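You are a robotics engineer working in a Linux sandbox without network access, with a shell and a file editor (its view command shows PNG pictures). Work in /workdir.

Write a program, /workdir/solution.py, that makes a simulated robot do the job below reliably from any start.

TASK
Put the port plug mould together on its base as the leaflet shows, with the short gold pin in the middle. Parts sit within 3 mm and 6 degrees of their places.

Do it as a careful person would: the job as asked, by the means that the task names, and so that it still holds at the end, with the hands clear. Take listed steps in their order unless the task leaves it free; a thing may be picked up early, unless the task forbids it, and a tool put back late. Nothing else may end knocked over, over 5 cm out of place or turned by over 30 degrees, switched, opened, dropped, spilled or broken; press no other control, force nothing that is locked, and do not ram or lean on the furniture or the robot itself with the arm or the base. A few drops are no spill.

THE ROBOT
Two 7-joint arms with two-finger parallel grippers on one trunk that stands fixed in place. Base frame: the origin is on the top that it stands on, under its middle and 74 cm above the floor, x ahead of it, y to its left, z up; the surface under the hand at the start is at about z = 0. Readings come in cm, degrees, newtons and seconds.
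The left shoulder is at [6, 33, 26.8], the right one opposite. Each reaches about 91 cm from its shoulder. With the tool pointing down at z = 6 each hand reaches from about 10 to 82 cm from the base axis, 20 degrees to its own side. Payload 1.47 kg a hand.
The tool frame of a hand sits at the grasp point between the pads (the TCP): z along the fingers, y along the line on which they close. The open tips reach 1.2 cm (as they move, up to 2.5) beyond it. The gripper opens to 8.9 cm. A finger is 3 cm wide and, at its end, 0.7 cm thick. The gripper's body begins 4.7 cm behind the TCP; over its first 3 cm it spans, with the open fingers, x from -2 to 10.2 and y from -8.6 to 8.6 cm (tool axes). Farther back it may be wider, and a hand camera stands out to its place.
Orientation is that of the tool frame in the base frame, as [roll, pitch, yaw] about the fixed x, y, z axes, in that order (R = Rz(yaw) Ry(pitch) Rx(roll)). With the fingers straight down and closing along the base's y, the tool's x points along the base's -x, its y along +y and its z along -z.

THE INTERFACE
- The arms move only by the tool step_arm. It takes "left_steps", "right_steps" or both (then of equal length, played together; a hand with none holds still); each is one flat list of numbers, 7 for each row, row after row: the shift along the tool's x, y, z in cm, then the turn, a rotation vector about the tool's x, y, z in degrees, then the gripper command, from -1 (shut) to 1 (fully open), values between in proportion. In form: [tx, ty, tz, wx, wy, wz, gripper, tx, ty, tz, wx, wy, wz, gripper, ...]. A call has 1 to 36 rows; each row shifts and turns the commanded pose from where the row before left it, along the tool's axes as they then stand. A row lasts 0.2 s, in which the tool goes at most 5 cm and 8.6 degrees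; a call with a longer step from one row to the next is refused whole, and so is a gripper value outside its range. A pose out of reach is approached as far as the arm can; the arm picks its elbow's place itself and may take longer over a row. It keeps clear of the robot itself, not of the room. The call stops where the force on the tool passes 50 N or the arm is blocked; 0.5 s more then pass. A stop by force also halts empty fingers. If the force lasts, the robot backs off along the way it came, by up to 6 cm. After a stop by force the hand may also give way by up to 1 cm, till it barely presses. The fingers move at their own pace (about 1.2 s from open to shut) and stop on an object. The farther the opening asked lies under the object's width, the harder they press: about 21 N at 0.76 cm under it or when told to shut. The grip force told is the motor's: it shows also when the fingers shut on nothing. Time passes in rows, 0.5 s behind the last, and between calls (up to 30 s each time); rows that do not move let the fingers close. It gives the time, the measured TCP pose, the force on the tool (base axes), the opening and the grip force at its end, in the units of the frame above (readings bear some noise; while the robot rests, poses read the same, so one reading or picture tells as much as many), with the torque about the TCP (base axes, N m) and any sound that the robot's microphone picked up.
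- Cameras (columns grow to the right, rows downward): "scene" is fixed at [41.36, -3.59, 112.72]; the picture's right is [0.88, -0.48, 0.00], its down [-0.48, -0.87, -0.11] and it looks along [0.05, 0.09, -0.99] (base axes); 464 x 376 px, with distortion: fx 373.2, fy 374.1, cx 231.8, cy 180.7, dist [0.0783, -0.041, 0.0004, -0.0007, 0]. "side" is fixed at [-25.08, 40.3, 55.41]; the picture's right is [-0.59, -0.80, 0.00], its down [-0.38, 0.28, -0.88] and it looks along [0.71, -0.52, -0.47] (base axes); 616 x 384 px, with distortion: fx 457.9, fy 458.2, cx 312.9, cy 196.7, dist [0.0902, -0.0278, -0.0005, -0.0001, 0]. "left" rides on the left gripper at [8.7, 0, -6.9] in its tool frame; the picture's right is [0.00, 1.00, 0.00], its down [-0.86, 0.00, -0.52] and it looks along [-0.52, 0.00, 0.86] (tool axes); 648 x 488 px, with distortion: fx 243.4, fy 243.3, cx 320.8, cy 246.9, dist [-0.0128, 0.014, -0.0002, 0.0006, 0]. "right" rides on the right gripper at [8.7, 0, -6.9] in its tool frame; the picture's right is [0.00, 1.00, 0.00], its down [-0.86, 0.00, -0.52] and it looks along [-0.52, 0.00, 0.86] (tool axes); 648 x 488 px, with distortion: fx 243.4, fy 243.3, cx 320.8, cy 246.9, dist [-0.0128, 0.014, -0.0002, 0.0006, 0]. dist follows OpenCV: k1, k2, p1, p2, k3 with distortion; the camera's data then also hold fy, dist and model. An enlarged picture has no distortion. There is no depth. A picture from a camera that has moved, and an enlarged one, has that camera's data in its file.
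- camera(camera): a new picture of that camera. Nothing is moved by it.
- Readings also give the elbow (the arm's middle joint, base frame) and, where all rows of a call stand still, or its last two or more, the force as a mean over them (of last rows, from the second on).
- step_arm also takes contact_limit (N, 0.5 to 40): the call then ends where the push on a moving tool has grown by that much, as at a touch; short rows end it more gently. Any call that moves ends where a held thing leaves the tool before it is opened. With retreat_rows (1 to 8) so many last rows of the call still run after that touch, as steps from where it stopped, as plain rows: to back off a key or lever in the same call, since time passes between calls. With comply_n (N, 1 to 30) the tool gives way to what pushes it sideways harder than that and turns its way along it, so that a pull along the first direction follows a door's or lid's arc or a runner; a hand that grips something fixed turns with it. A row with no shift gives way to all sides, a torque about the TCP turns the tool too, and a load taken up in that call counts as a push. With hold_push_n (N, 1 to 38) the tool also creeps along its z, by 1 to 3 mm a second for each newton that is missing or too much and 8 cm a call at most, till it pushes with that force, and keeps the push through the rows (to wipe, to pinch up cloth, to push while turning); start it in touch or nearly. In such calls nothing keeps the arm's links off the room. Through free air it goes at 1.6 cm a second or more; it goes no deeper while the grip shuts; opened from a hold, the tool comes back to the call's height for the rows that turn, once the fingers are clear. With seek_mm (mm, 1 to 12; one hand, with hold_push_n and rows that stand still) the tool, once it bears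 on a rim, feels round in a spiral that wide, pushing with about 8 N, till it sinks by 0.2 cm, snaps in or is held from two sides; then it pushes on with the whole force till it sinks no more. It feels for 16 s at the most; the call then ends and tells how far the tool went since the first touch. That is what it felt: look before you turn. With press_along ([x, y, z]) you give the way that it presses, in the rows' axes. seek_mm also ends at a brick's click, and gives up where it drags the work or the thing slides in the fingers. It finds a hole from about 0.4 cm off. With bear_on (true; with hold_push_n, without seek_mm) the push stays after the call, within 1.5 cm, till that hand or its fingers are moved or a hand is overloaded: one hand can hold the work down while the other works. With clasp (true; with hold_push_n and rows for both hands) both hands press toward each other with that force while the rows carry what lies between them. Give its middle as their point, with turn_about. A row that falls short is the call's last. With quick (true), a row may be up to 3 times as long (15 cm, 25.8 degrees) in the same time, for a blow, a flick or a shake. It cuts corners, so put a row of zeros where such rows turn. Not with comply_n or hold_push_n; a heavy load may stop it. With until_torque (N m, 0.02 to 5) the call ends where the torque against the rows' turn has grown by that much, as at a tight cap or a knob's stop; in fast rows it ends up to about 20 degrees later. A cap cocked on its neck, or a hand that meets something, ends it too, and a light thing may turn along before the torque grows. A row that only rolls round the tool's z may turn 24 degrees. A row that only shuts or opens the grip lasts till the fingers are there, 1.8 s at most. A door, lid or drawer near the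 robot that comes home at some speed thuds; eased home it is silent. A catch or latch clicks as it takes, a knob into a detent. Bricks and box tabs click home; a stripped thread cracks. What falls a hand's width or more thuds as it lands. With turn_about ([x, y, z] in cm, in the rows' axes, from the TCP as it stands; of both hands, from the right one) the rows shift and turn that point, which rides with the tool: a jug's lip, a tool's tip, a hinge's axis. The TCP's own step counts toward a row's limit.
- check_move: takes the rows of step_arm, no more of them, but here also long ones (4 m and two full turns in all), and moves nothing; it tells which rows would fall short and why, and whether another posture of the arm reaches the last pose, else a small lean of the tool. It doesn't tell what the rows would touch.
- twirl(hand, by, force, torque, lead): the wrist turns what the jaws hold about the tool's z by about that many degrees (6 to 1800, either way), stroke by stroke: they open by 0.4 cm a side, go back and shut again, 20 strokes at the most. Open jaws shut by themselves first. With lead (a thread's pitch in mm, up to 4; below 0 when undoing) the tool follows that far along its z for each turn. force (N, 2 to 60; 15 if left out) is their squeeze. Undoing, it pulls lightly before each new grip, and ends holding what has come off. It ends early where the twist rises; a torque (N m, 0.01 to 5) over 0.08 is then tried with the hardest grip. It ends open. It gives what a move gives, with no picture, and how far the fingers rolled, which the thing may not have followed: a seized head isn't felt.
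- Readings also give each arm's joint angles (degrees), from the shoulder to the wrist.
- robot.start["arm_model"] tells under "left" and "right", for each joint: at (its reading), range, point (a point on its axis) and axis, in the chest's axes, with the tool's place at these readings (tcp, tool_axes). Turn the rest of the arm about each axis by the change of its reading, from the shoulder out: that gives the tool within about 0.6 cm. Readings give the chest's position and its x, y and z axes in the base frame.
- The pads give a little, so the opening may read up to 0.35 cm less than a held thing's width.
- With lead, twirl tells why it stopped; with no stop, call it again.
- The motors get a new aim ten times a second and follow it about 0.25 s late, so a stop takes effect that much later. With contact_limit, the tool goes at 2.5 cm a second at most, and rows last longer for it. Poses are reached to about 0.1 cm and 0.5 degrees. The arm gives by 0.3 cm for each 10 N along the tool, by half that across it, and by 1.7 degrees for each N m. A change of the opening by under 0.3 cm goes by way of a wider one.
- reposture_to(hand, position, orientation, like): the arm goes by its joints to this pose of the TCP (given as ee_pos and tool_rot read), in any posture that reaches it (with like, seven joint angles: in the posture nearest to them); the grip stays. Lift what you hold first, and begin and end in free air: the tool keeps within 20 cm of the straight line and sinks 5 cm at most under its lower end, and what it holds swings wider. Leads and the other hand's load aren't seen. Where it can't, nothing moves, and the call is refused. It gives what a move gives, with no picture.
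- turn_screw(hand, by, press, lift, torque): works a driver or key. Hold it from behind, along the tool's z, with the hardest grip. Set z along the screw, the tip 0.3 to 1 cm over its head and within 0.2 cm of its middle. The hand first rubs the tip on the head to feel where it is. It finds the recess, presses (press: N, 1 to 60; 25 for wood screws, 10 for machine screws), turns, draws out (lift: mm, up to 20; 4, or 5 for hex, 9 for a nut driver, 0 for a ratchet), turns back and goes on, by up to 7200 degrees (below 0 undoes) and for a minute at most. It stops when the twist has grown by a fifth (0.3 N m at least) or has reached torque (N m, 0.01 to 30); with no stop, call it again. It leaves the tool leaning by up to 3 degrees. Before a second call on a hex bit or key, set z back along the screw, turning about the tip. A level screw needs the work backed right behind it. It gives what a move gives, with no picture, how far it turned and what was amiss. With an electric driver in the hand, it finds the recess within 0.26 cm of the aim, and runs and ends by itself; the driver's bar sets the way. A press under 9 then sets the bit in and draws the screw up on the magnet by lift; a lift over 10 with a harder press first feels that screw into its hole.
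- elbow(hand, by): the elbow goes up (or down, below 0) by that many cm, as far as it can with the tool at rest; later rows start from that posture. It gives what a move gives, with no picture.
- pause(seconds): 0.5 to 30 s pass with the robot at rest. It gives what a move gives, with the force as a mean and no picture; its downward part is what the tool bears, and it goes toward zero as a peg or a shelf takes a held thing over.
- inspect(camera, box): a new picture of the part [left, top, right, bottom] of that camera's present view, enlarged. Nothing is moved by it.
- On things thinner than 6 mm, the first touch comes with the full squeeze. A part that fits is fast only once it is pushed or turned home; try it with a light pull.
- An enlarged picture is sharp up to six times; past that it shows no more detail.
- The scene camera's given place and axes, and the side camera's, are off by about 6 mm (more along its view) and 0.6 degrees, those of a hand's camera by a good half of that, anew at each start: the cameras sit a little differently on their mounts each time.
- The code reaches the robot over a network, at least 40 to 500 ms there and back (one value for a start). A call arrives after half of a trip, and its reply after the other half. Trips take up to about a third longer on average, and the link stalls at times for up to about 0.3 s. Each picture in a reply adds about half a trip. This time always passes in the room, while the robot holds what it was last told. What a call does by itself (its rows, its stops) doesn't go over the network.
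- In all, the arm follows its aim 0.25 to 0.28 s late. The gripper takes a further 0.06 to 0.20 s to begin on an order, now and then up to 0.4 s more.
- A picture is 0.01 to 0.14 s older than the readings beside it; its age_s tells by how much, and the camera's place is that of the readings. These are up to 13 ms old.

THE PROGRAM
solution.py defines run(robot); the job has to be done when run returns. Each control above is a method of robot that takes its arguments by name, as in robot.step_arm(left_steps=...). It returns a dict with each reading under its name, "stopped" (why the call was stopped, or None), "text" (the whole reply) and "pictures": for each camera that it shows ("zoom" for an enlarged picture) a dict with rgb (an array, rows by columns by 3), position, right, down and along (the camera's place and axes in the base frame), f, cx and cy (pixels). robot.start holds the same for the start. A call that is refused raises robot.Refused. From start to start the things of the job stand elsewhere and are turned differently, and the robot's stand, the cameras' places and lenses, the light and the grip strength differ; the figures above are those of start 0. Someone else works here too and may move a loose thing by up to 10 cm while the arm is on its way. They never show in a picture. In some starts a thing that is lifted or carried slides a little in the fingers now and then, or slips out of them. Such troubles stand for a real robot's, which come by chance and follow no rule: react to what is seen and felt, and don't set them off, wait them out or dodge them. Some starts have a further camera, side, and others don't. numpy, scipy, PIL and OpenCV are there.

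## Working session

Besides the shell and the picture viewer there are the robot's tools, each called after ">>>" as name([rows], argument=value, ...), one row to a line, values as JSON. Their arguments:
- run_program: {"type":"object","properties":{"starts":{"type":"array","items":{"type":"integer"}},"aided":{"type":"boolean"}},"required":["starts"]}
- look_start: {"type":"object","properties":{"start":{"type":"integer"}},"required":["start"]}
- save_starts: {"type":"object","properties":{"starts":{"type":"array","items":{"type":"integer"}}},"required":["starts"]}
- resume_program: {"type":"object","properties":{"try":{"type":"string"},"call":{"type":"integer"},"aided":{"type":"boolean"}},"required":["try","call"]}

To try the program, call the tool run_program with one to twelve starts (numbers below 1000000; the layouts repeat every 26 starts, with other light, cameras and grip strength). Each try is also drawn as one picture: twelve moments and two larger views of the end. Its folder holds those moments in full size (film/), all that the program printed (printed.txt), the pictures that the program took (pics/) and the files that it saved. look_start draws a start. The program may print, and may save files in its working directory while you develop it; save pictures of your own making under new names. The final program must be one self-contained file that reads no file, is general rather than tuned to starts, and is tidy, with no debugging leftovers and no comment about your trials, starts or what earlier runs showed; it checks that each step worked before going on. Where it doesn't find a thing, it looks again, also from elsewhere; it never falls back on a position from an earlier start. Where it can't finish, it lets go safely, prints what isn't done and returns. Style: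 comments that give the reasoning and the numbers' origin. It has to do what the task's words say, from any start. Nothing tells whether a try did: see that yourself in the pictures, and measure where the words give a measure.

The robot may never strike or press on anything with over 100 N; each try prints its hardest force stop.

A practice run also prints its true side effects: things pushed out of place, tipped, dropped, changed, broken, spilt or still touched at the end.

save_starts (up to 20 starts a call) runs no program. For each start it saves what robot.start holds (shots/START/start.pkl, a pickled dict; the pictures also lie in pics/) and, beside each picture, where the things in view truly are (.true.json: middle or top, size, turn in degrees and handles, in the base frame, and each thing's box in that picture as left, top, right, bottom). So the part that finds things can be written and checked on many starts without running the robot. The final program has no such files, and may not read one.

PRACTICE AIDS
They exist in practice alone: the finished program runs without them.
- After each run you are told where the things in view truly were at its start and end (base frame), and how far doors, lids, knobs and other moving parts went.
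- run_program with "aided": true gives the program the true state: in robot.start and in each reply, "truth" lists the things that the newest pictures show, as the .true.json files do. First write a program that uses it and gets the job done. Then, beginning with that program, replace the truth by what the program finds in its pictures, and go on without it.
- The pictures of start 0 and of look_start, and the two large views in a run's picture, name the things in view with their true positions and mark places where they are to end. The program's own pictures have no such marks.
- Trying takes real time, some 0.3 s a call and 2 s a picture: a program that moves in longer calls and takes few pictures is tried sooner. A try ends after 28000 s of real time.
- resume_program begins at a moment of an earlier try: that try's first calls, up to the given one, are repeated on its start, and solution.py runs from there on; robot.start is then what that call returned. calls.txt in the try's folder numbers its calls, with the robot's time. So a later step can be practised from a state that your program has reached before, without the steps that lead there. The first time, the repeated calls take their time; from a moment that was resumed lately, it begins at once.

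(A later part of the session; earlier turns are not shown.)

```bash
cd /workdir; cat src/50_rig.py
```

```text
# ---------------------------------------------------------------------------
# The robot's controls, in terms of poses
# ---------------------------------------------------------------------------

class Setback(Exception):
    """A step didn't work out; the job takes a fresh look and tries it again."""


class Stuck(Exception):
    """There is nothing more to try."""


class Rig:
    def __init__(self, robot):
        self.robot, self.now = robot, robot.start
        self.chains = {hand: Chain(robot.start, hand) for hand in HANDS}
        self.aims = {hand: self.tool(hand) for hand in HANDS}
        self.samples = dict.fromkeys(HANDS, 1)    # how many readings the aim is known from
        self.rested = robot.start    # the last reply that came from a pause
        self.openings = dict.fromkeys(HANDS, FULL_OPENING)
        self.screens = [Thing(MAST)]    # fixed things that stand in the cameras' way
        self.mounts = {camera: np.eye(4) for camera in robot.start["pictures"]}
        self.first = {camera: View(picture, np.eye(4), self._blockers(camera))
                      for camera, picture in robot.start["pictures"].items()}
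        self.lenses = {hand: inverse(self.tool(hand)) @ self.first[hand].told for hand in HANDS}

    def tool(self, hand):
        return frame(Rotation.from_euler("xyz", self.now[hand + "_tool_rot"], degrees=True).as_matrix(),
                     self.now[hand + "_ee_pos"])

    def posture(self, hand):
        return np.array(self.now[hand + "_joint angles"], float)

    def width(self, hand):
        return float(np.clip(self.now[hand + "_gripper_width"], 0, FULL_OPENING))

    def body(self, hand, shape=gripper):
        """The arm and its hand as things."""
        chain = self.chains[hand]
        balls = np.column_stack([chain.balls(self.posture(hand)[None])[0], chain.radii])
        return [Thing(Shape(balls=balls)), Thing(shape(self.width(hand)), self.tool(hand))]

    def _blockers(self, camera):
        return self.screens + [thing for hand in HANDS
                               for thing in self.body(hand, fingers_and_nose if hand == camera else gripper)]

    def look(self, camera, points=None):
        """A new picture: the whole view, or one enlarged round these points (None if they are out of sight)."""
        first = self.first[camera]
        if self.now is not self.rested:
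            self.rest()
        # A picture's own data put a hand's camera up to 1.5 mm from where the readings do. The arm is
        # commanded by the readings, so those are what count.
        told = self.tool(camera) @ self.lenses[camera] if camera in HANDS else first.told
        if points is None:
            picture = self.robot.camera(camera=camera)["pictures"][camera]
        else:
            local = moved(inverse(told @ self.mounts[camera]), points)
            pixels = first.f * local[:, :2] / np.maximum(local[:, 2:], 1) + first.centre
            if not ((local[:, 2] > 1) & (pixels > 0).all(1) & (pixels < first.size).all(1)).any():
                return None
            low, high = np.clip([pixels.min(0), pixels.max(0)], 0, first.size)
            # Pictures are sharp up to six times.
            size = first.size * np.clip(((high - low + 12) / first.size).max(), 1 / 6, 0.98)
            corner = np.clip((low + high - size) / 2, 0, first.size - size)
            box = [int(n) for n in (*corner, *(corner + size))]
            picture = self.robot.inspect(camera=camera, box=box)["pictures"]["zoom"]
        return View(picture, self.mounts[camera], self._blockers(camera), first.wood[:2], told)

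    def look_at(self, camera, *things, border=1.0):
        corners = np.vstack([moved(thing.pose, thing.shape.corners()) for thing in things])
        return self.look(camera, (corners[:, None] + grid([-border, border], [-border, border], [0])).reshape(-1, 3))

    def rest(self):
        """Lets the arm settle, and takes new readings."""
        self.now = self.rested = self.robot.pause(seconds=0.5)

    def felt(self, hand):
        """The force on the resting hand, as a mean over half a second."""
        self.rest()
        return np.array(self.now[hand + "_force"], float)

    def rows(self, hand, poses, **options):
        """Takes the aim through these poses, one to a row. Gives why the arm stopped, or None."""
        command = 2 * self.openings[hand] / FULL_OPENING - 1
        for at in range(0, len(poses), 36):
            way, numbers = [self.aims[hand], *poses[at:at + 36]], []
            for before, after in zip(way, way[1:]):
                step = inverse(before) @ after
                numbers += [*step[:3, 3], *twist(step), command]
            self.now = self.robot.step_arm(**{hand + "_steps": [float(n) for n in numbers]}, **options)
            tool, stop = self.tool(hand), self.now["stopped"]
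            short = length(way[-1][:3, 3] - tool[:3, 3]) > 0.6
            if "on the row's line" in self.now["text"]:
                # After a touch the aim stays on the way, as far along as the tool got.
                fine = [a + (b - a) * share for a, b in zip(way, way[1:]) for share in np.linspace(0, 1, 21)]
                nearest = min(fine, key=lambda pose: length(pose[:3, 3] - tool[:3, 3]))
                self.aims[hand] = frame(Rotation.from_matrix(nearest[:3, :3]).as_matrix(), nearest[:3, 3])
            elif stop or short or set(options) - {"contact_limit"}:
                self.aims[hand], self.samples[hand] = tool, 0
            else:
                self.aims[hand] = way[-1]
            if stop or short:
                return stop or "the hand fell short"
        return None

    def line(self, hand, goal, pace=2.5, **options):
        """Moves straight to the goal, at about pace cm a row; a fast move sets off and ends gently."""
        start = self.aims[hand]
        way = np.append(goal[:3, 3] - start[:3, 3], np.radians(twist(goal @ inverse(start))))
        count = math.ceil(max(length(way[:3]) / pace, math.degrees(length(way[3:])) / 6, 1))
        steps = [0.3, 0.6] + [1] * (count - 1) + [0.6, 0.3] if count > 1 and pace > 1 else [1] * count
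        shares = np.cumsum(steps) / np.sum(steps)
        return self.rows(hand, [nudged(start, way * share, start[:3, 3]) for share in shares], **options)

    def sample(self, hand):
        """Learns from the free hand's pose where its aim is.

        The joints go in steps, which put the hand some 0.5 mm off its aim at random; so one reading counts only in part.
        """
        self.samples[hand] = min(self.samples[hand] + 1, 5)
        tool, aim = self.tool(hand), self.aims[hand]
        error = np.append((tool - aim)[:3, 3], np.radians(twist(tool @ inverse(aim))))
        self.aims[hand] = nudged(aim, error / self.samples[hand], aim[:3, 3])

    def open(self, hand, opening):
        """Opens or shuts the fingers; a row that does only that lasts till they are there."""
        self.openings[hand] = min(opening, FULL_OPENING)
        self.rows(hand, [self.aims[hand]])

    def swing(self, hand, goal, pieces=1):
        """A straight joint move, cut into pieces that reposture_to takes as they are. Gives why it stopped, or None."""
        chain, start = self.chains[hand], self.posture(hand)
        for count in range(pieces, 9):
            places = chain.tools(np.linspace(start, goal, 8 * count + 1))[:, :3, 3]
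            arcs = [places[8 * i:8 * i + 9] for i in range(count)]
            # It picks another way if the tool would stray 20 cm from the line or sink 5 cm under its lower end.
            if all(length(arc - np.linspace(arc[0], arc[-1], 9)).max() < 12
                   and arc[:, 2].min() > arc[::8, 2].min() - 3 for arc in arcs):
                break
        for posture in np.linspace(start, goal, count + 1)[1:]:
            tool = chain.tools(posture[None])[0]
            try:
                self.now = self.robot.reposture_to(
                    hand=hand, position=tool[:3, 3].tolist(), like=posture.tolist(),
                    orientation=Rotation.from_matrix(tool[:3, :3]).as_euler("xyz", degrees=True).tolist())
            except self.robot.Refused as refusal:
                if count < 8:
                    return self.swing(hand, goal, min(3 * count, 8))
                chain.refuse(posture)
                return str(refusal)
            if self.now["stopped"]:
                self.aims[hand], self.samples[hand] = self.tool(hand), 0
                return self.now["stopped"]
            self.aims[hand], self.samples[hand] = tool, 3
        return None
```

```bash
cd /workdir; cat src/40_plan.py
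```

```text
# ---------------------------------------------------------------------------
# Planning: ways for one arm that keep clear of the room, the robot and the parts
# ---------------------------------------------------------------------------

DOWN = turn("y", 180)
CARRY_HEIGHT = 14.5     # loads and finger tips travel 3 cm over the pillars
TIP_CLEARANCE = 0.18    # between the finger tips and what a part rests on: the arm's error in height
FALL = 0.4              # how far over the table a squat part may be let go
BENT = 33               # degrees of the fourth joint; at 23 the arm is straight and can't be steered


class Space:
    """What one arm must keep clear of. Its gaps are what is left over the margins, in cm."""

    def __init__(self, chain, table, room, other_arm, things, touches):
        self.chain, self.to_table = chain, inverse(table)
        self.room, self.other_arm, self.touches = room, other_arm, touches
        self.mould = Thing(Shape([(-10, 10, -5, 5, 0, 13)]), table)
        self.tall = [thing for thing in things if moved(thing.pose, thing.shape.corners())[:, 2].max() > 5]
        self.loose = np.vstack([moved(thing.pose, thing.shape.skin()) for thing in things])
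        # The margins stand for what is not known of the places: of the mast, the leaflet and the other arm.
        balls = [np.insert(moved(thing.pose, thing.shape.skin()), 3, 0.5 if thing.shape is MAST else 1.2, axis=1)
                 for thing in room]
        balls += [MAST.balls + (0, 0, 0, 1.2), other_arm[0].shape.balls + (0, 0, 0, 3)]
        balls.append(np.insert(moved(other_arm[1].pose, other_arm[1].shape.corners()), 3, 5, axis=1))
        self.balls = np.vstack(balls)

    def _walls(self, points):
        local = moved(self.to_table, points)
        return np.minimum(TABLE_HIGH[1] - local[..., 1], local[..., 0] - TABLE_LOW[0])

    def arm_gaps(self, postures, hand):
        link, radii = self.chain.link_of, self.chain.radii
        centres = self.chain.balls(postures)
        moving = centres[:, link >= 2]
        gaps = [self._walls(moving) - 1.5, moving[..., 2] - 6, self.mould.distance(moving) - 1.5]
        gaps += [thing.distance(moving) - 1.5 for thing in self.room + self.tall]
        gaps += [thing.distance(moving) - 3 for thing in self.other_arm]
        gaps = (np.min(gaps, 0) - radii[link >= 2]).min(1)
        # The wrist and the hand against the same arm's foot and shoulder.
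        near, far = link <= 2, link >= 5
        apart = length(centres[:, near, None] - centres[:, None, far]) - radii[near, None] - radii[far]
        tools = self.chain.tools(postures)
        to_hand = hand.distance((centres[:, link <= 3] - tools[:, None, :3, 3]) @ tools[:, :3, :3]) - radii[link <= 3]
        return np.min([gaps, apart.min((1, 2)) - 1, to_hand.min(1) - 1.5], 0)

    def hand_gaps(self, tools, hand, margin):
        """The margin is the one to keep from the parts. Gaps over 2 cm all read 2."""
        corners = hand.corners()
        placed = corners @ tools[:, :3, :3].transpose(0, 2, 1) + tools[:, None, :3, 3]
        gaps = np.minimum(self._walls(placed).min(1) - 1.5, 2)
        # The tips may come close to the table, so it only counts once they would touch.
        gaps[placed[..., 2].min(1) < 0.1] = -1
        # Within 0.6 cm and 12 degrees of a pose in which it has met something, the hand would do so again.
        for touch in self.touches:
            gaps[(length((tools - touch)[:, :3].transpose(0, 2, 1)) < (0.2, 0.2, 0.2, 0.6)).all(1)] = -1
        balls = np.vstack([self.balls, np.insert(self.loose, 3, margin, axis=1)])
        around, own = (Shape([np.column_stack([points.min(0), points.max(0)])]) for points in (placed.reshape(-1, 3), corners))
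        balls = balls[around.distance(balls[:, :3]) < balls[:, 3] + 2]
        for i, tool in enumerate(tools):
            local = (balls[:, :3] - tool[:3, 3]) @ tool[:3, :3]
            close = own.distance(local) < balls[:, 3] + gaps[i]
            if close.any():
                gaps[i] = min(gaps[i], (hand.distance(local[close]) - balls[close, 3]).min())
        return gaps

    def allowed(self, postures):
        """Which postures are well away from those that the controller has turned down."""
        return (np.abs(postures[:, None] - self.chain.refused).max(2) > 6).all(1)

    def route(self, start, goal, hand, chance):
        """Postures to pass, with straight joint moves between them; None if there is no way."""
        ends = np.array([start, goal])
        # An end that is already inside a margin only asks that the way gets no worse than that.
        arm_floor = min(0, self.arm_gaps(ends, hand).min() - 0.2)
        hand_floor = min(0, self.hand_gaps(self.chain.tools(ends), hand, 2).min() - 0.2)
        lowest = min(CARRY_HEIGHT - 1, self._lowest(ends, hand).min() - 0.5)

        def free(postures):
            good = (self._lowest(postures, hand) > lowest) & (self.arm_gaps(postures, hand) > arm_floor)
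            good &= self.allowed(postures) & (postures[:, 3] > BENT) | (np.abs(postures - start).max(1) < 12)
            if good.any():
                good[good] = self.hand_gaps(self.chain.tools(postures[good]), hand, 2) > hand_floor
            return good

        def advance(a, b):
            """How far a straight move from a gets toward b."""
            way = np.linspace(a, b, 3 + int(np.abs((b - a) * JOINT_SWEEP).sum() / 3))
            for at in range(1, len(way), 12):
                good = free(way[at:at + 12])
                if not good.all():
                    return way[max(at + good.argmin() - 2, 0)], False
            return b, True

        def shortened(way):
            """The way without its start, and without every posture that it can do without."""
            kept, at = [], 0
            while at < len(way) - 1:
                at = next(i for i in range(len(way) - 1, at, -1) if i == at + 1 or advance(way[at], way[i])[1])
                kept.append(way[at])
            return kept

        # Mostly the straight way does, or one with the upper arm raised a little at its ends.
        for lift in np.outer((0, 5, 12, 22), (0, -1, 0, 0, 0, 0, 0)):
            way = [start, start + lift, goal + lift, goal]
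            if all(advance(a, b)[1] for a, b in zip(way, way[1:])):
                return shortened(way)
        # Else a tree grows from each end, by turns toward a random posture and toward the other, till they meet.
        trees, low, high = ([[start]], [[goal]]), self.chain.range[:, 0] + 12, self.chain.range[:, 1] - 12
        mine = [start]
        for count in range(300):
            other = min(trees[1 - count % 2], key=lambda way: length((way[-1] - mine[-1]) * JOINT_SWEEP))
            end, met = advance(other[-1], mine[-1])
            if met:
                return shortened(other + mine[::-1] if count % 2 else mine + other[::-1])
            trees[1 - count % 2].append(other + [end])
            spread = chance.normal(size=7) * JOINT_SPREAD * chance.uniform(0.3, 1 + count / 100)
            via = np.clip(start + chance.random() * (goal - start) + spread, low, high)
            near = min(trees[1 - count % 2], key=lambda way: length((way[-1] - via) * JOINT_SWEEP))
            mine = near + [advance(near[-1], via)[0]]
            trees[1 - count % 2].append(mine)
        return None

    def _lowest(self, postures, hand):
        tools = self.chain.tools(postures)
        return (tools[:, 2, :3] @ hand.corners().T).min(1) + tools[:, 2, 3]

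    def postures(self, tools, hand, now, chance=None):
        """Postures that reach the tool poses, as (cost, which pose, posture), the best first.

        They are plain elbow-up ones; with chance, any that random guesses lead to.
        """
        if not len(tools):
            return []
        if chance is None:
            which = np.tile(np.arange(len(tools)), 7)
            guesses = self.chain.guesses(tools[which], np.repeat((0, 20, -20, 45, -45, 75, -75), len(tools)))
        else:
            which = np.arange(400) % len(tools)
            guesses = self.chain.guesses(tools[which], 0) + chance.normal(size=(400, 7)) * (35, 25, 50, 20, 80, 40, 60)
        found, good = self.chain.solve(tools[which], guesses, swivel=chance is not None)
        good &= self.allowed(found) & (found[:, 3] > BENT + 1) & (np.abs(found[:, ::2]).max(1) < 155)
        # At 0 of its sixth joint the wrist is straight and hard to steer, so that is for the last resort.
        good &= (np.abs(found[:, 5]) > 12) | (chance is not None)
        if not good.any():
            return []
        found, which = found[good], which[good]
        gaps = self.arm_gaps(found, hand)
        costs = (np.abs(found[:, 2]) / 40 + np.abs(found[:, 4]) / 120 + np.maximum(np.abs(found[:, 6]) - 100, 0) / 25
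                 + np.maximum(55 - found[:, 3], 0) / 10 + np.maximum(found[:, 3] - 150, 0) / 5
                 + np.maximum(20 - found[:, 5], 0) / 10
                 + np.maximum(3 - gaps, 0) + np.abs((found - now) * JOINT_SWEEP).sum(1) / 150)
        return [(costs[i], which[i], found[i]) for i in np.argsort(costs) if gaps[i] > 0]

    def follow(self, posture, tools, hand):
        """The posture after the tool has passed these poses, or None if the arm can't or would touch."""
        way = [posture]
        for tool in tools:
            found, good = self.chain.solve(tool[None], [way[-1]])
            if not good[0] or found[0, 3] < BENT:
                return None
            way.append(found[0])
        way = np.array(way)
        return way[-1] if self.arm_gaps(way, hand).min() > 0 and self.allowed(way).all() else None


# Roughly how far each joint swings the hand, in cm for a degree; and how widely to try it for a way round.
JOINT_SWEEP = np.array([1.0, 1.0, 0.7, 0.8, 0.4, 0.4, 0.2])
JOINT_SPREAD = np.array([20, 20, 25, 25, 20, 20, 30])


class Hold:
    """A part's pose in the tool frame, and its width between the pads."""

    def __init__(self, kind, pose, width):
        self.kind, self.pose, self.width = kind, pose, width

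    def tool(self, pose):
        """Where the tool is when the part is at that pose."""
        return pose @ inverse(self.pose)

    def laden(self, hand):
        """The hand's shape with a box round the part."""
        corners = moved(self.pose, self.kind.shape.corners())
        return Shape(np.vstack([hand.boxes, [np.column_stack([corners.min(0), corners.max(0)])]]))


def pad_points(tool, width):
    return moved(tool, grid(spaced(-1.6, 1.6, 0.1), [0], finger_tips(width) - spaced(0, 4, 0.1)))


def standing_hold(kind, tilt, width, yaw):
    """A hold on a standing part, evenly about its middle. The hand leans by tilt, its camera upward."""
    tool = turn("z", yaw) @ DOWN @ turn("y", tilt)
    pad = pad_points(tool, width)
    # A leaning pad touches with a corner only, so it goes deeper where the part allows.
    deepest = max(kind.height - kind.bite - abs(tilt) / 45 * (kind is not INSERT), TIP_CLEARANCE)
    rise = deepest - pad[:, 2].min()
    touching = pad[pad[:, 2] + rise <= kind.height]
    return Hold(kind, inverse(shift(*-touching[:, :2].mean(0), rise) @ tool), width)


def corner_hold(kind, tilt):
    """A hold with the pads' upper corners, which keeps the hand farthest from what stands behind the part."""
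    tool = DOWN @ turn("y", tilt)
    # The pads' ends cross the part's axis at this height, 0.6 cm or more from their corners.
    crossing = kind.height - kind.bite * math.cos(math.radians(tilt)) ** 2
    along = min(2.6, (crossing - TIP_CLEARANCE) / math.sin(math.radians(abs(tilt))))
    point = moved(tool, (math.copysign(along - 1.6, tilt), 0, finger_tips(kind.width)))
    return Hold(kind, inverse(shift(*-point) @ shift(z=crossing) @ tool), kind.width)


def tip_hold(tilt, width, edge, roll=0):
    """No hold, but the finger tips set on a spot: that far apart, and bearing that far toward their lower corners."""
    tool = DOWN @ turn("y", tilt) @ turn("x", roll)
    point = moved(tool, (-edge * np.sign(tilt), 0, finger_tips(width)))
    return Hold(Kind("spot", Shape(rods=[(0, 0, 0.1, 0, 0)]), ()), inverse(shift(*-point) @ tool), width)


def presses(part):
    """Where on a part the finger tips may press to draw it along, and how; the surest first."""
    kind = part.kind
    if kind.radius > 2 * kind.height and abs(part.pose[2, 2]) > 0.9:
        # Tips 3.2 cm apart, which suits the ring too, keep a flat part from turning; the nearer its middle the better.
        corners = np.unique(kind.shape.corners()[:, :2], axis=0)
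        end = max(corners[:, 0].max() - 2.5, 0)
        found = [((along, 0, 0), tip_hold(tilt, 3.2, 1.6)) for along in dict.fromkeys((0, end, -end)) for tilt in (0, 25, -25, 45, 60)]
        # At the very end of the arm's reach, they can just press on its nearest corner.
        corners = corners * (1 - 0.5 / kind.radius) if kind.round else corners - 0.7 * np.sign(corners)
        found += [((*corner, 0), tip_hold(tilt, 0.6, 1.6)) for corner in corners for tilt in (52, 60)]
    else:
        # Under tips that lean by more than twice the table's angle of friction, a round part would roll away.
        found = [((0, 0, along * kind.height), tip_hold(tilt, 0.1, 0.7, roll)) for along in (0, -0.2, 0.2)
                 for tilt, roll in ((0, 0), (25, 0), (-25, 0), (0, 18), (0, -18)) if kind.round and abs(part.pose[2, 2]) < 0.5]
    for offset, hold in found:
        plumb = moved(part.pose, kind.middle + offset) + grid([0], [0], spaced(0, 1.5, 0.03))
        yield plumb[np.argmax(part.distance(plumb) > 0)], hold


def holds(kind):
    """The ways to hold a standing part, in groups from the surest to the least sure."""
    # The spacer block is also narrow enough along the mould's long way.
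    ways = [(kind.width, 0)] + [(2.6, 90), (2.6, 270)] * (kind is SPACER)
    groups = [[standing_hold(kind, tilt, *way) for tilt in tilts for way in ways]
              for tilts in ((0,), (15, -15), (30, -30), (45,), (60,))]
    return groups + [[corner_hold(kind, tilt) for tilt in (-22, -32, 37)]] * kind.round


def profile(kind, axis):
    """A part as pads see it that close along one of its axes: points halfway between them, its width at each,
    and whether a pad can bear there. A round part offers only the line along its side, or the middle of its end.
    """
    rods, extent = kind.shape.rods, np.ptp(kind.shape.corners(), axis=0)
    if kind.round and axis == 1:
        points = grid(np.linspace(-1, 1, 11) * kind.radius, [0], spaced(0, extent[2], 0.05))
        radii = (rods[:, 2] * (rods[:, 3] <= points[:, 2:]) * (points[:, 2:] <= rods[:, 4])).max(1)
        return points, 2 * np.sqrt(np.maximum(radii ** 2 - points[:, 0] ** 2, 0)), points[:, 0] == 0
    half = np.where(np.arange(3) == axis, 0, 0.2 if kind.round else extent / 2)
    points = kind.middle + grid(*[spaced(-size, size, 0.2) for size in half])
    return points, np.full(len(points), kind.height if axis == 2 else extent[axis]), np.full(len(points), True)


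def pinches(kind, start, end, across, tilt, step, lifts):
    """Holds in which a part can be taken from one rest and set down in another, each with its merit.

    The pads close along across, one of the part's axes, and the hand leans by tilt at the start. The holds are
    step apart along the pads, whose tips stay higher by one of the lifts than the table would allow at the end.
    """
    points, widths, bearing = profile(kind, int(np.abs(across).argmax()))
    down = across * (across @ start[2, :3]) - start[2, :3]
    down /= length(down)
    tool = frame(np.column_stack([cross(across, down), across, down]), kind.middle) @ turn("y", tilt)
    if widths.max() > FULL_OPENING - 1 or lean_of(end @ tool) < 180 - 72:
        return
    x, _, z = moved(inverse(tool), points).T
    hand = gripper(widths.max() + 1).corners() - (0, 0, finger_tips(widths.max() + 1))
    for along, lift in itertools.product(spaced(-4.8, 4.8, step), lifts):
        # The tips go as deep as the table allows in both rests, while the part stays 1.5 cm from the palm.
        deep = min(z[np.abs(x - along) < 3].min(initial=9) + 5.5,
                   *[(moved(rest @ tool @ shift(along), hand)[:, 2].min() - TIP_CLEARANCE - rise) / -(rest @ tool)[2, 2]
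                     for rest, rise in ((start, max(lift, 0)), (end, lift))])
        outside = np.max([np.abs(x - along) - 1.6, z - deep, deep - 4 - z], 0)
        # The pads meet the widest piece that they cover or nearly cover, and give by 1 mm each.
        touching = bearing & (outside < 0) & (widths > widths[outside < 0.12].max(initial=0) - 0.2)
        if touching.sum() > 5 and outside[touching].min() < -0.15:
            span, width = math.hypot(np.ptp(x[touching]), np.ptp(z[touching])), widths[touching].max()
            # Held far from its middle, a heavy part would swing.
            merit = min(span, 1.5) - abs(lift) / 2 - 0.02 * (1 + kind.radius) * math.hypot(x[touching].mean(), z[touching].mean())
            yield merit, Hold(kind, inverse(tool @ shift(along, 0, deep - finger_tips(width))), width)


def level_axes(kind, *rests):
    """The part's axes along which pads can close, and are about level, in all these rests."""
    return [sign * axis for axis in np.eye(3)[[1, 0, 2]] for sign in (1, -1)
            if max(abs(axis @ rest[2, :3]) for rest in rests) < 0.3 and not (kind.round and axis[0])]


@functools.cache
def turning_holds(kind, rest):
    """The rest that is a quarter turn nearer to standing, and the holds that lead there, the handiest first."""
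    start = kind.rests[rest]
    # A squat part may be let go a little over the table, which lets the pads take more of it.
    lifts = (0, -FALL) if kind.round and kind.height < 3 else (0,)
    # A plate that stands on end leaves room for the hand only if that leans well away from it.
    tilts = (45, -45, 50, -40) if kind.radius > 4 else (60, -30, 66, -36, 50, -22)
    for index, end in enumerate(kind.rests):
        found = [max(pinches(kind, start, end, across, tilt, 0.1, lifts), key=lambda pair: pair[0], default=None)
                 for tilt in tilts for across in level_axes(kind, start, end) if abs(start[2, :3] @ end[2, :3]) < 0.5]
        if any(found):
            return index, [pair[1] for pair in found if pair]
    return rest, []


@functools.cache
def rescue_holds(kind, rest):
    """Many holds for taking a part out of a tight place and setting it down as it is, the firmest first."""
    rest = kind.rests[rest]
    found = [(merit - abs(tilt) / 150, hold) for tilt in (0, 15, -15, 30, -30, 45, 58, 70) for across in level_axes(kind, rest)
             for merit, hold in pinches(kind, rest, rest, across, tilt, 0.6, (0, 0.3, 0.9))]
    return [hold for _, hold in sorted(found, key=lambda pair: -pair[0])]


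class Visit:
    """A checked way for a hand to a part's pose: to the posture, straight to the knee, then down.

    high and knee are shifts from where the way ends; at the knee the finger tips are just over the part.
    """

    def __init__(self, cost, hand, pose, hold, opening, posture, high, knee):
        self.cost, self.hand, self.pose, self.hold, self.opening = cost, hand, pose, hold, opening
        self.posture, self.high, self.knee = posture, high, knee


def best_visit(space, hand, now, poses, hold, margin=0.25, plays=(0.75, 0.45), chance=None, plumb=False):
    """The best of the part's poses at which this hand can take it up or set it down, or None.

    plays are the gaps to try between each open pad and the part.
    """
    best = None
    poses, tools = np.array(poses), np.array([hold.tool(pose) for pose in poses])
    within = length(tools[:, :3, 3] - WRIST * tools[:, :3, 2] - space.chain.shoulder) < WRIST_REACH
    if not within.any():
        return None
    poses, tools = poses[within], tools[within]
    shut = space.hand_gaps(tools, gripper(hold.width), margin)
    for play in plays:
        opening = min(hold.width + 2 * play, FULL_OPENING)
        shape = gripper(opening)
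        gaps = np.minimum(shut, space.hand_gaps(tools, shape, margin))
        free = np.flatnonzero(gaps > 0)
        options = [(cost + 2 * max(1 - gaps[free[i]], 0) + 4 * (plays[0] - play), free[i], posture)
                   for cost, i, posture in space.postures(tools[free], shape, now, chance)]
        ways = {}
        for cost, i, posture in sorted(options, key=lambda option: option[0])[:20]:
            if best and cost > best.cost:
                break
            # The hand's free ways are the same for all postures, so they are worked out only once.
            ways[i], free_ways = itertools.tee(ways.get(i) or free_ways_up(space, tools[i], hold, shape, margin, plumb))
            for knee, high in free_ways:
                top = space.follow(posture, [shift(*offset) @ tools[i] for offset in np.linspace(knee, high, 4)], shape)
                if top is not None:
                    best = Visit(cost, hand, poses[i], hold, opening, top, high, knee)
                    break
    return best


def free_ways_up(space, tool, hold, shape, margin, plumb):
    """Knees and ends of ways up to carrying height: plumb, or slanting toward the table's middle or the wrist."""
    pose = tool @ hold.pose
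    heights = moved(pose, hold.kind.shape.corners())[:, 2]
    tips = moved(tool, gripper(hold.width).corners())[:, 2].min()
    # Pads that lean sideways must leave the part along their own faces.
    up = (0, 0, 1) - tool[:3, 1] * tool[2, 1] * (abs(tool[2, 1]) > 0.12)
    low = up / up[2] * (heights.max() + 1 - tips)

    def gaps(shape, start, end):
        offsets = np.linspace(start, end, 2 + int(length(end - start) / 0.6))
        return space.hand_gaps(np.array([shift(*offset) @ tool for offset in offsets]), shape, margin)

    # The hand must not graze the part itself, as it could a tall one.
    own = moved(hold.pose, hold.kind.shape.skin()) - (spaced(0, 1, 0.25)[:, None, None] * low) @ tool[:3, :3]
    if hold.kind.size > 5 and lean_of(pose) > 45 and shape.distance(own).min() < 0.1:
        return
    inward, back = space.mould.pose[:2, 3] - tool[:2, 3], -tool[:2, 2]
    slants = [np.zeros(2)]
    if length(back) > 0.1 and not plumb:
        slants += [back * 0.6, back * 1.3]
    if length(inward) > 20 and not plumb:
        slants += [turn("z", aside)[:2, :2] @ inward / length(inward) * share
                   for aside, share in ((0, 0.3), (0, 0.8), (0, 1.6), (35, 1.2), (-35, 1.2))]
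    # A knee that is 3 cm higher lets a slanting way pass over the rack or a spacer block.
    for knee in (low, low * (1 + 3 / low[2])):
        if gaps(shape, np.zeros(3), knee).min() <= 0:
            return
        rise = max(CARRY_HEIGHT - min(tips, heights.min()), knee[2] + 2, 5)
        for slant in list(slants):
            high = np.append(knee[:2] + slant * (rise - knee[2]), rise)
            # Straight up, a part stays within its own outline. On a slant it doesn't, and the arm strays by 3 mm more.
            clear = gaps(hold.laden(shape), knee, high) if slant.any() else gaps(shape, knee, high)
            if (clear > np.minimum(0.15 * np.arange(len(clear)), 0.3) * slant.any()).all():
                slants = [other for other in slants if other is not slant]
                yield knee, high
        if not slants:
            return
```

```bash
cd /workdir; cat src/65_choose.py src/80_job.py
```

```text
# ---------------------------------------------------------------------------
# Choosing how to get a part to its seat
# ---------------------------------------------------------------------------

class Move:
    """What to do next with a part. After the visit up it is seated, or set down by the visit down, or drawn along a way."""

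    def __init__(self, part, up, down=None, way=None, cost=0.0):
        self.part, self.up, self.down, self.way, self.cost = part, up, down, way, cost


class Planner(Scene):
    @contextlib.contextmanager
    def without(self, *parts):
        """For planning as if these loose parts had been taken away."""
        self.forget(*parts)
        yield
        self.loose += parts

    def visit(self, hand, part, poses, hold, but=(), **options):
        if part and part.fallen:
            # A fallen part lies close to what it rests on or has rolled against.
            options = {"margin": 0.1, "plays": (0.75, 0.45, 0.25), **options}
        space = self.space(hand, part, *but, other_parked=True)
        return best_visit(space, hand, self.rig.posture(hand), poses, hold, **options)

    def step_for(self, part):
        return next(step for step in STEPS[len(self.placed):] if step.kind is part.kind)

    def seat_visit(self, hand, step, hold, but=()):
        """The way to set a part on its seat from that hold, or None; but are things that will be gone by then."""
        # Only the bush and the ring stand clear of pins and pillars; all else is held from the long sides.
        yaws = range(0, 360, 30 if step.kind in (BUSH, RING) else 180)
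        seats = [self.table @ flat(step.x, 0, yaw, step.foot) for yaw in yaws]
        return self.visit(hand, None, seats, hold, but, margin=0.05, plays=(0.4,), plumb=True)

    def free_places(self, hand, part):
        """A few new places for the part, well apart, with room for the fingers, and handy for this arm."""
        room = max(part.kind.radius, part.kind.height / 2) + 3
        spans = [np.arange(low + room + 5, high - room - 5, 2) for low, high in zip(TABLE_LOW, TABLE_HIGH)]
        places = moved(self.table, grid(*spans, [0.2]))
        feet = [Thing(Shape(rods=[(*chain.shoulder[:2], 12, 0, 30)])) for chain in self.rig.chains.values()]
        gaps = np.min([thing.distance(places) for thing in self.things(part)]
                      + [thing.distance(places) - 4 for thing in self.room + feet], 0) - room
        # The arm is most at ease about 48 cm from its shoulder; the nearer the base, the shorter the carry.
        costs = (np.abs(length(places[:, :2] - self.rig.chains[hand].shoulder[:2]) - 48)
                 + 0.3 * length(places - self.table[:3, 3]) - 2 * np.minimum(gaps, 4))
        chosen = [part.middle[:2]]
        for place in places[gaps > 0][np.argsort(costs[gaps > 0]), :2]:
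            if len(chosen) <= 5 and length(place - chosen).min() > 10:
                chosen.append(place)
        return chosen[1:]

    def table_visit(self, hand, part, hold, rest=0, anyhow=False):
        """The way to set the part down from that hold in that rest, or None.

        Unless any way will do, it must be possible to take it from there to its seat, or to its next rest.
        """
        kind = part.kind
        fingers = np.vstack([gripper(hold.width + play).corners() for play in (0, 1)])
        fall = max(TIP_CLEARANCE - moved(hold.tool(kind.rests[rest]), fingers)[:, 2].min(), 0)
        for place in self.free_places(hand, part) if fall < FALL + 0.15 else ():
            poses = [flat(*place, yaw) @ kind.rests[rest] for yaw in range(0, 360, 20)]
            if rest and not anyhow:
                onward = [self.visit(hand, part, poses, later) for later in turning_holds(kind, rest)[1][:3]]
                poses = [twin for visit in onward if visit for twin in Part(kind, visit.pose).twins()]
            visit = poses and self.visit(hand, part, [shift(z=fall) @ pose for pose in poses], hold)
            if visit and (rest or anyhow or self.plan(part, False, shift(z=-fall) @ visit.pose)):
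                return visit
        return None

    def plan(self, part, by_table, pose=None, chance=None):
        """The move that takes a standing part to its seat, or first to a better place on the table; or None.

        pose is where an earlier move would leave the part; with chance, any posture may take it up.
        """
        resting = part if pose is None else Part(part.kind, pose)
        gone = [other for other in self.loose if other is part or other.astray]
        for rank, group in enumerate(holds(part.kind)):
            options = []
            for hold, hand in itertools.product(group, HANDS):
                up = self.visit(hand, resting, resting.twins(), hold, [part], chance=chance)
                down = up and (self.table_visit(hand, part, hold) if by_table else self.seat_visit(hand, self.step_for(part), hold, gone))
                if down:
                    # A change of hands takes a little longer.
                    cost = 3 * rank + up.cost + down.cost + (hand != self.hand)
                    options.append(Move(part, up, down if by_table else None, cost=cost))
            if options:
                return min(options, key=lambda move: move.cost)
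        return None

    def carry(self, part, hold, rest, chance):
        """The move that takes a part in this hold and sets it down in that rest, or None."""
        for hand in sorted(HANDS, key=lambda hand: hand != self.hand):
            up = self.visit(hand, part, part.twins(), hold, chance=chance)
            down = up and self.table_visit(hand, part, hold, rest)
            if down:
                return Move(part, up, down)
        return None

    def plan_turn(self, part, chance):
        """A move that turns a part that has tipped over a quarter turn toward standing, or None."""
        rest, turning = turning_holds(part.kind, part.rest) if part.rest else (0, [])
        return first_of(self.carry(part, hold, rest, chance) for hold in turning)

    def plan_rescue(self, part, chance):
        """A move that takes a part, as it is and by any hold, to where there is room to work on it; or None."""
        space, tried = self.space(self.hand, part, other_parked=True), []
        for hold in rescue_holds(part.kind, part.rest):
            tools = hold.tool(part.twins())
            # Where the arm can't reach one hold, it won't reach its near likes either.
            like = sum(length(twist(hold.pose @ inverse(other.pose))) < 5 for other in tried)
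            if like < 3 and space.hand_gaps(tools, gripper(hold.width + 0.5), 0.1).max() > 0:
                move = self.carry(part, hold, part.rest, chance)
                if move:
                    return move
                tried.append(hold)
        return None

    def drag_ways(self, part):
        """The free shifts along the table after which the part can be taken up, the shortest first."""
        pose = part.resting()
        skin, others = moved(pose, part.shape.skin()), self.things(part) + self.room
        inward = math.degrees(math.atan2(*(self.table - pose)[1::-1, 3]))
        headings = [inward + aside for aside in (0, 25, -25, 50, -50, 75, -75, 100, -100)]
        if abs(pose[2, 2]) < 0.5:
            # On its side it follows only along its axis.
            headings = [math.degrees(math.atan2(pose[1, 2], pose[0, 2])) + aside for aside in (0, 180, 12, 192, -12, 168)]
        for distance, heading in itertools.product((6, 10, 14, 19), headings):
            way = moved(turn("z", heading), (distance, 0, 0))
            swept = skin + spaced(0, 1, 1 / distance)[:, None, None] * way
            gaps = np.min([thing.distance(swept) for thing in others], (0, 2))
            # The way must keep 0.6 cm from all else, or nearly as much as the part has now.
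            if gaps.min() > min(0.6, gaps[0] - 0.2) and self.on_table(swept).all():
                with self.without(part):
                    # One cm short must do as well, since the part lags a little.
                    helps = self.plan_take([Part(part.kind, shift(*way * (1 - 1 / distance)) @ pose)], None)
                if helps:
                    yield way

    def plan_drag(self, part, chance):
        """A move that draws a part, by pressing on its top, to where it can be taken up; or None."""
        spots = [] if part.astray else list(presses(part))
        ways = spots and list(itertools.islice(self.drag_ways(part), 5))
        for (spot, hold), hand in itertools.product(spots, HANDS) if ways else ():
            above, around = self.space(hand, other_parked=True), self.space(hand, part, other_parked=True)
            # The visit ends 3 mm over the spot.
            poses, shape = [flat(*spot[:2], yaw, spot[2] + 0.3) for yaw in range(0, 360, 10)], gripper(hold.width)
            while poses and (visit := best_visit(above, hand, self.rig.posture(hand), poses, hold, 0.1, (0,), chance)):
                tool = shift(z=-0.3) @ hold.tool(visit.pose)
                low = around.follow(visit.posture, [shift(*visit.knee) @ tool, tool], shape)
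                for way in ways if low is not None else ():
                    line = np.array([shift(*(way * share)) @ tool for share in spaced(0, 1, 0.1)])
                    if around.hand_gaps(line, shape, 0.2).min() > 0 and around.follow(low, line[2::2], shape) is not None:
                        return Move(part, visit, way=way)
                poses = [pose for pose in poses if not np.array_equal(pose, visit.pose)]
        return None

    def plan_take(self, parts, chance, may_seat=True):
        """The best move that takes up one of these parts: the fewer moves are left to its seat, the better."""
        standing = [part for part in parts if not part.fallen]
        for by_table in (False, True) if may_seat else (True,):
            options = [self.plan(part, by_table, chance=chance) for part in standing]
            if any(options):
                return min(filter(None, options), key=lambda move: move.cost)
        return first_of(plan(part, chance) for plan in (self.plan_turn, self.plan_rescue) for part in parts if part.fallen)

    def best_move(self, parts, chance, may_seat=True):
        """A take-up, or else a drag. With chance it is the last resort, in which a poor hold on a standing part will do."""
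        return (self.plan_take(parts, chance, may_seat) or first_of(self.plan_drag(part, chance) for part in parts)
                or first_of(self.plan_rescue(part, chance) for part in parts if chance and not part.fallen))

    def choose(self, step):
        """The next move toward this step: with one of its parts, or first with another that is astray or in the way."""
        strays = sorted((part for part in self.loose if part.astray and part.kind is not RACK), key=lambda part: -part.heights().max())
        move = first_of(self.best_move([stray], chance) for chance in (None, self.chance) for stray in strays)
        if move:
            return move
        # Nothing is seated over a part that has come to rest on the mould.
        blocking = [stray for stray in strays if (np.abs(moved(inverse(self.table), stray.middle)[:2]) < (8, 3.5)).all()]
        parts = blocking or [part for part in self.loose if part.kind is step.kind]
        gaps = {other: min(other.distance(part.middle[None])[0] for part in parts) for other in self.loose
                if other not in parts and other.kind is not RACK and other.foot != RACK_FLOOR}
        near = [other for other in sorted(gaps, key=gaps.get)[:5] if gaps[other] < 18]
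        for chance in (None, self.chance):
            move = None if blocking else self.best_move(parts, chance)
            # Else one of its neighbours has to go first, or several.
            for others in [[other] for other in near[:3]] + [near] * (len(near) > 1):
                if move is None:
                    with self.without(*others):
                        helps = self.best_move(parts, chance, not blocking)
                    move = helps and first_of(self.best_move([other], None, may_seat=False) for other in others)
            if move:
                return move
        # It may not lie as is thought, so it is to be found afresh.
        self.lose(parts[0])
        self.touches.clear()
        raise Setback(f"no way to take up the {parts[0].kind.name}")


# ---------------------------------------------------------------------------
# The job
# ---------------------------------------------------------------------------

class Job(Handler):
    def __init__(self, robot):
        super().__init__(robot)
        self.released = None    # where a part has just left the fingers, unless it was set on the table
        self.tries = 0          # to seat the part from its present hold
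        self.searches = 0       # for the next step's part, in vain

    def prepare(self):
        self.find_room()
        # The arm farther from the wall has more room, so it comes last and stays for the survey.
        for hand in sorted(HANDS, key=lambda hand: -moved(inverse(self.table), self.rig.chains[hand].shoulder)[1]):
            self.calibrate(hand)
        self.survey()

    def advance(self):
        """Does the next thing that the job needs."""
        step = STEPS[len(self.placed)]
        self.lost = {kind: place for kind, place in self.lost.items() if kind in self.missing()}
        if self.held:
            self.tries += 1
            visit = self.held.kind is step.kind and self.tries <= 3 and self.seat_visit(self.hand, step, self.hold)
            if not visit:
                return self.put_away()
            self.seat(step, visit)
            self.released = visit.pose[:3, 3]
        elif self.released is not None:
            self.review(step)
        elif self.lost:
            self.search(next(iter(self.lost)))
        elif not any(part.kind is step.kind for part in self.loose):
            self.searches += 1
            if self.searches > 1:
                raise Stuck(f"the {step.kind.name} is not to be found")
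            self.search(step.kind)
        else:
            self.searches = 0
            self.fetch(step)

    def fetch(self, step):
        for part in self.loose:
            # The search for a part may show it on its seat after all.
            if part.kind is step.kind and length(moved(inverse(self.table), part.pose[:3, 3]) - (step.x, 0, step.foot)) < 0.2:
                if part.slant < 2 and not part.rest and (part.kind.round or abs(wrapped(yaw_of(inverse(self.table) @ part.pose), 180)) < 2):
                    self.forget(part)
                    part.pose = self.table @ flat(step.x, 0, 0, step.foot)
                    part.foot = step.foot
                    return self.placed.append(part)
        move = self.choose(step)
        log('=== MOVE', move.part.kind.name, move.up.hand, _p(move.part.pose), 'rest', move.part.rest, 'tool', _p(move.up.hold.tool(move.up.pose)), ('drag', move.way) if move.way is not None else ('put', _p(move.down.pose)) if move.down else 'seat')
        if move.way is not None:
            return self.drag(move.part, move.up, move.way)
        # A part that is bound for the table is not to be tried on its seat.
        self.tries = 3 * bool(move.down)
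        self.take(move.part, move.up)
        if move.down:
            self.set_down(self.visit(self.hand, None, [move.down.pose], self.hold) or move.down)

    def put_away(self):
        """Sets the held part down, to be taken afresh."""
        for anyhow, rest in itertools.product((False, True), range(len(self.held.kind.rests))):
            visit = self.table_visit(self.hand, self.held, self.hold, rest, anyhow)
            if visit:
                return self.set_down(visit)
        raise Setback(f"no place to set the {self.held.kind.name} down")

    def review(self, step):
        """After a part has left the fingers: finds out how far the mould really is."""
        near, self.released = length(self.released[:2] - self.table[:2, 3]) < 10, None
        part = near and step.kind in self.missing() and self.find_seated(step)
        if part:
            self.placed.append(part)
        # The pins stand loose till the retainer plate is on, so any of them may have been knocked over.
        if self.placed and self.placed[-1].kind in PINS:
            pins, self.placed = self.placed[1:], self.placed[:1]
            self.loose += pins
            for its_step, pin in zip(STEPS[1:], pins):
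                self.forget(pin)
                pin = pin if pin is part else self.find_seated(its_step)
                # One that would stand in the way of a missing one must come out again.
                if pin:
                    (self.placed if its_step is STEPS[len(self.placed)] else self.loose).append(pin)

    def recover(self):
        """After a setback: takes note of a part that has left the fingers, and gets the hand clear."""
        self.rig.rest()
        try:
            self.check_grip()
        except Setback:
            self.released = self.lost[self.held.kind] = self.rig.tool(self.hand)[:3, 3]
            self.held = None
            # Shut fingers might still catch on it.
            self.rig.open(self.hand, self.below[0].opening if self.below else FULL_OPENING)
        self.back_out()

    def assemble(self):
        """A step takes three to ten actions, a fall some more; it is given up when they bring no progress."""
        reasons, farthest = [], 0
        while len(self.placed) < len(STEPS):
            if len(self.placed) > farthest:
                reasons, farthest = [], len(self.placed)
                self.touches.clear()
            reasons.append(None)
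            try:
                self.advance()
            except Setback as setback:
                reasons[-1] = str(setback)
                log('SETBACK', setback); print('setback', STEPS[len(self.placed)].kind.name, str(setback)[:100])
                for _ in range(2):
                    with contextlib.suppress(Setback):
                        self.recover()
                        break
            if len(reasons) > 70 or reasons[-1] and reasons.count(reasons[-1]) > 7:
                raise Stuck(reasons[-1] or "too many moves have come to nothing")

    def finish(self):
        """Leaves the hands empty and clear."""
        for action in (self.recover, lambda: self.held and self.put_away(), *[functools.partial(self.park, hand) for hand in HANDS]):
            with contextlib.suppress(Setback):
                action()


def run(robot):
    job = Job(robot)
    try:
        job.prepare()
        job.assemble()
    except (Setback, Stuck) as setback:
        print(f"Stopped: {setback}. Not fitted: {', '.join(step.kind.name for step in STEPS[len(job.placed):])}.")
    else:
        print("The mould is put together.")
    if job.hand:
        job.finish()
```

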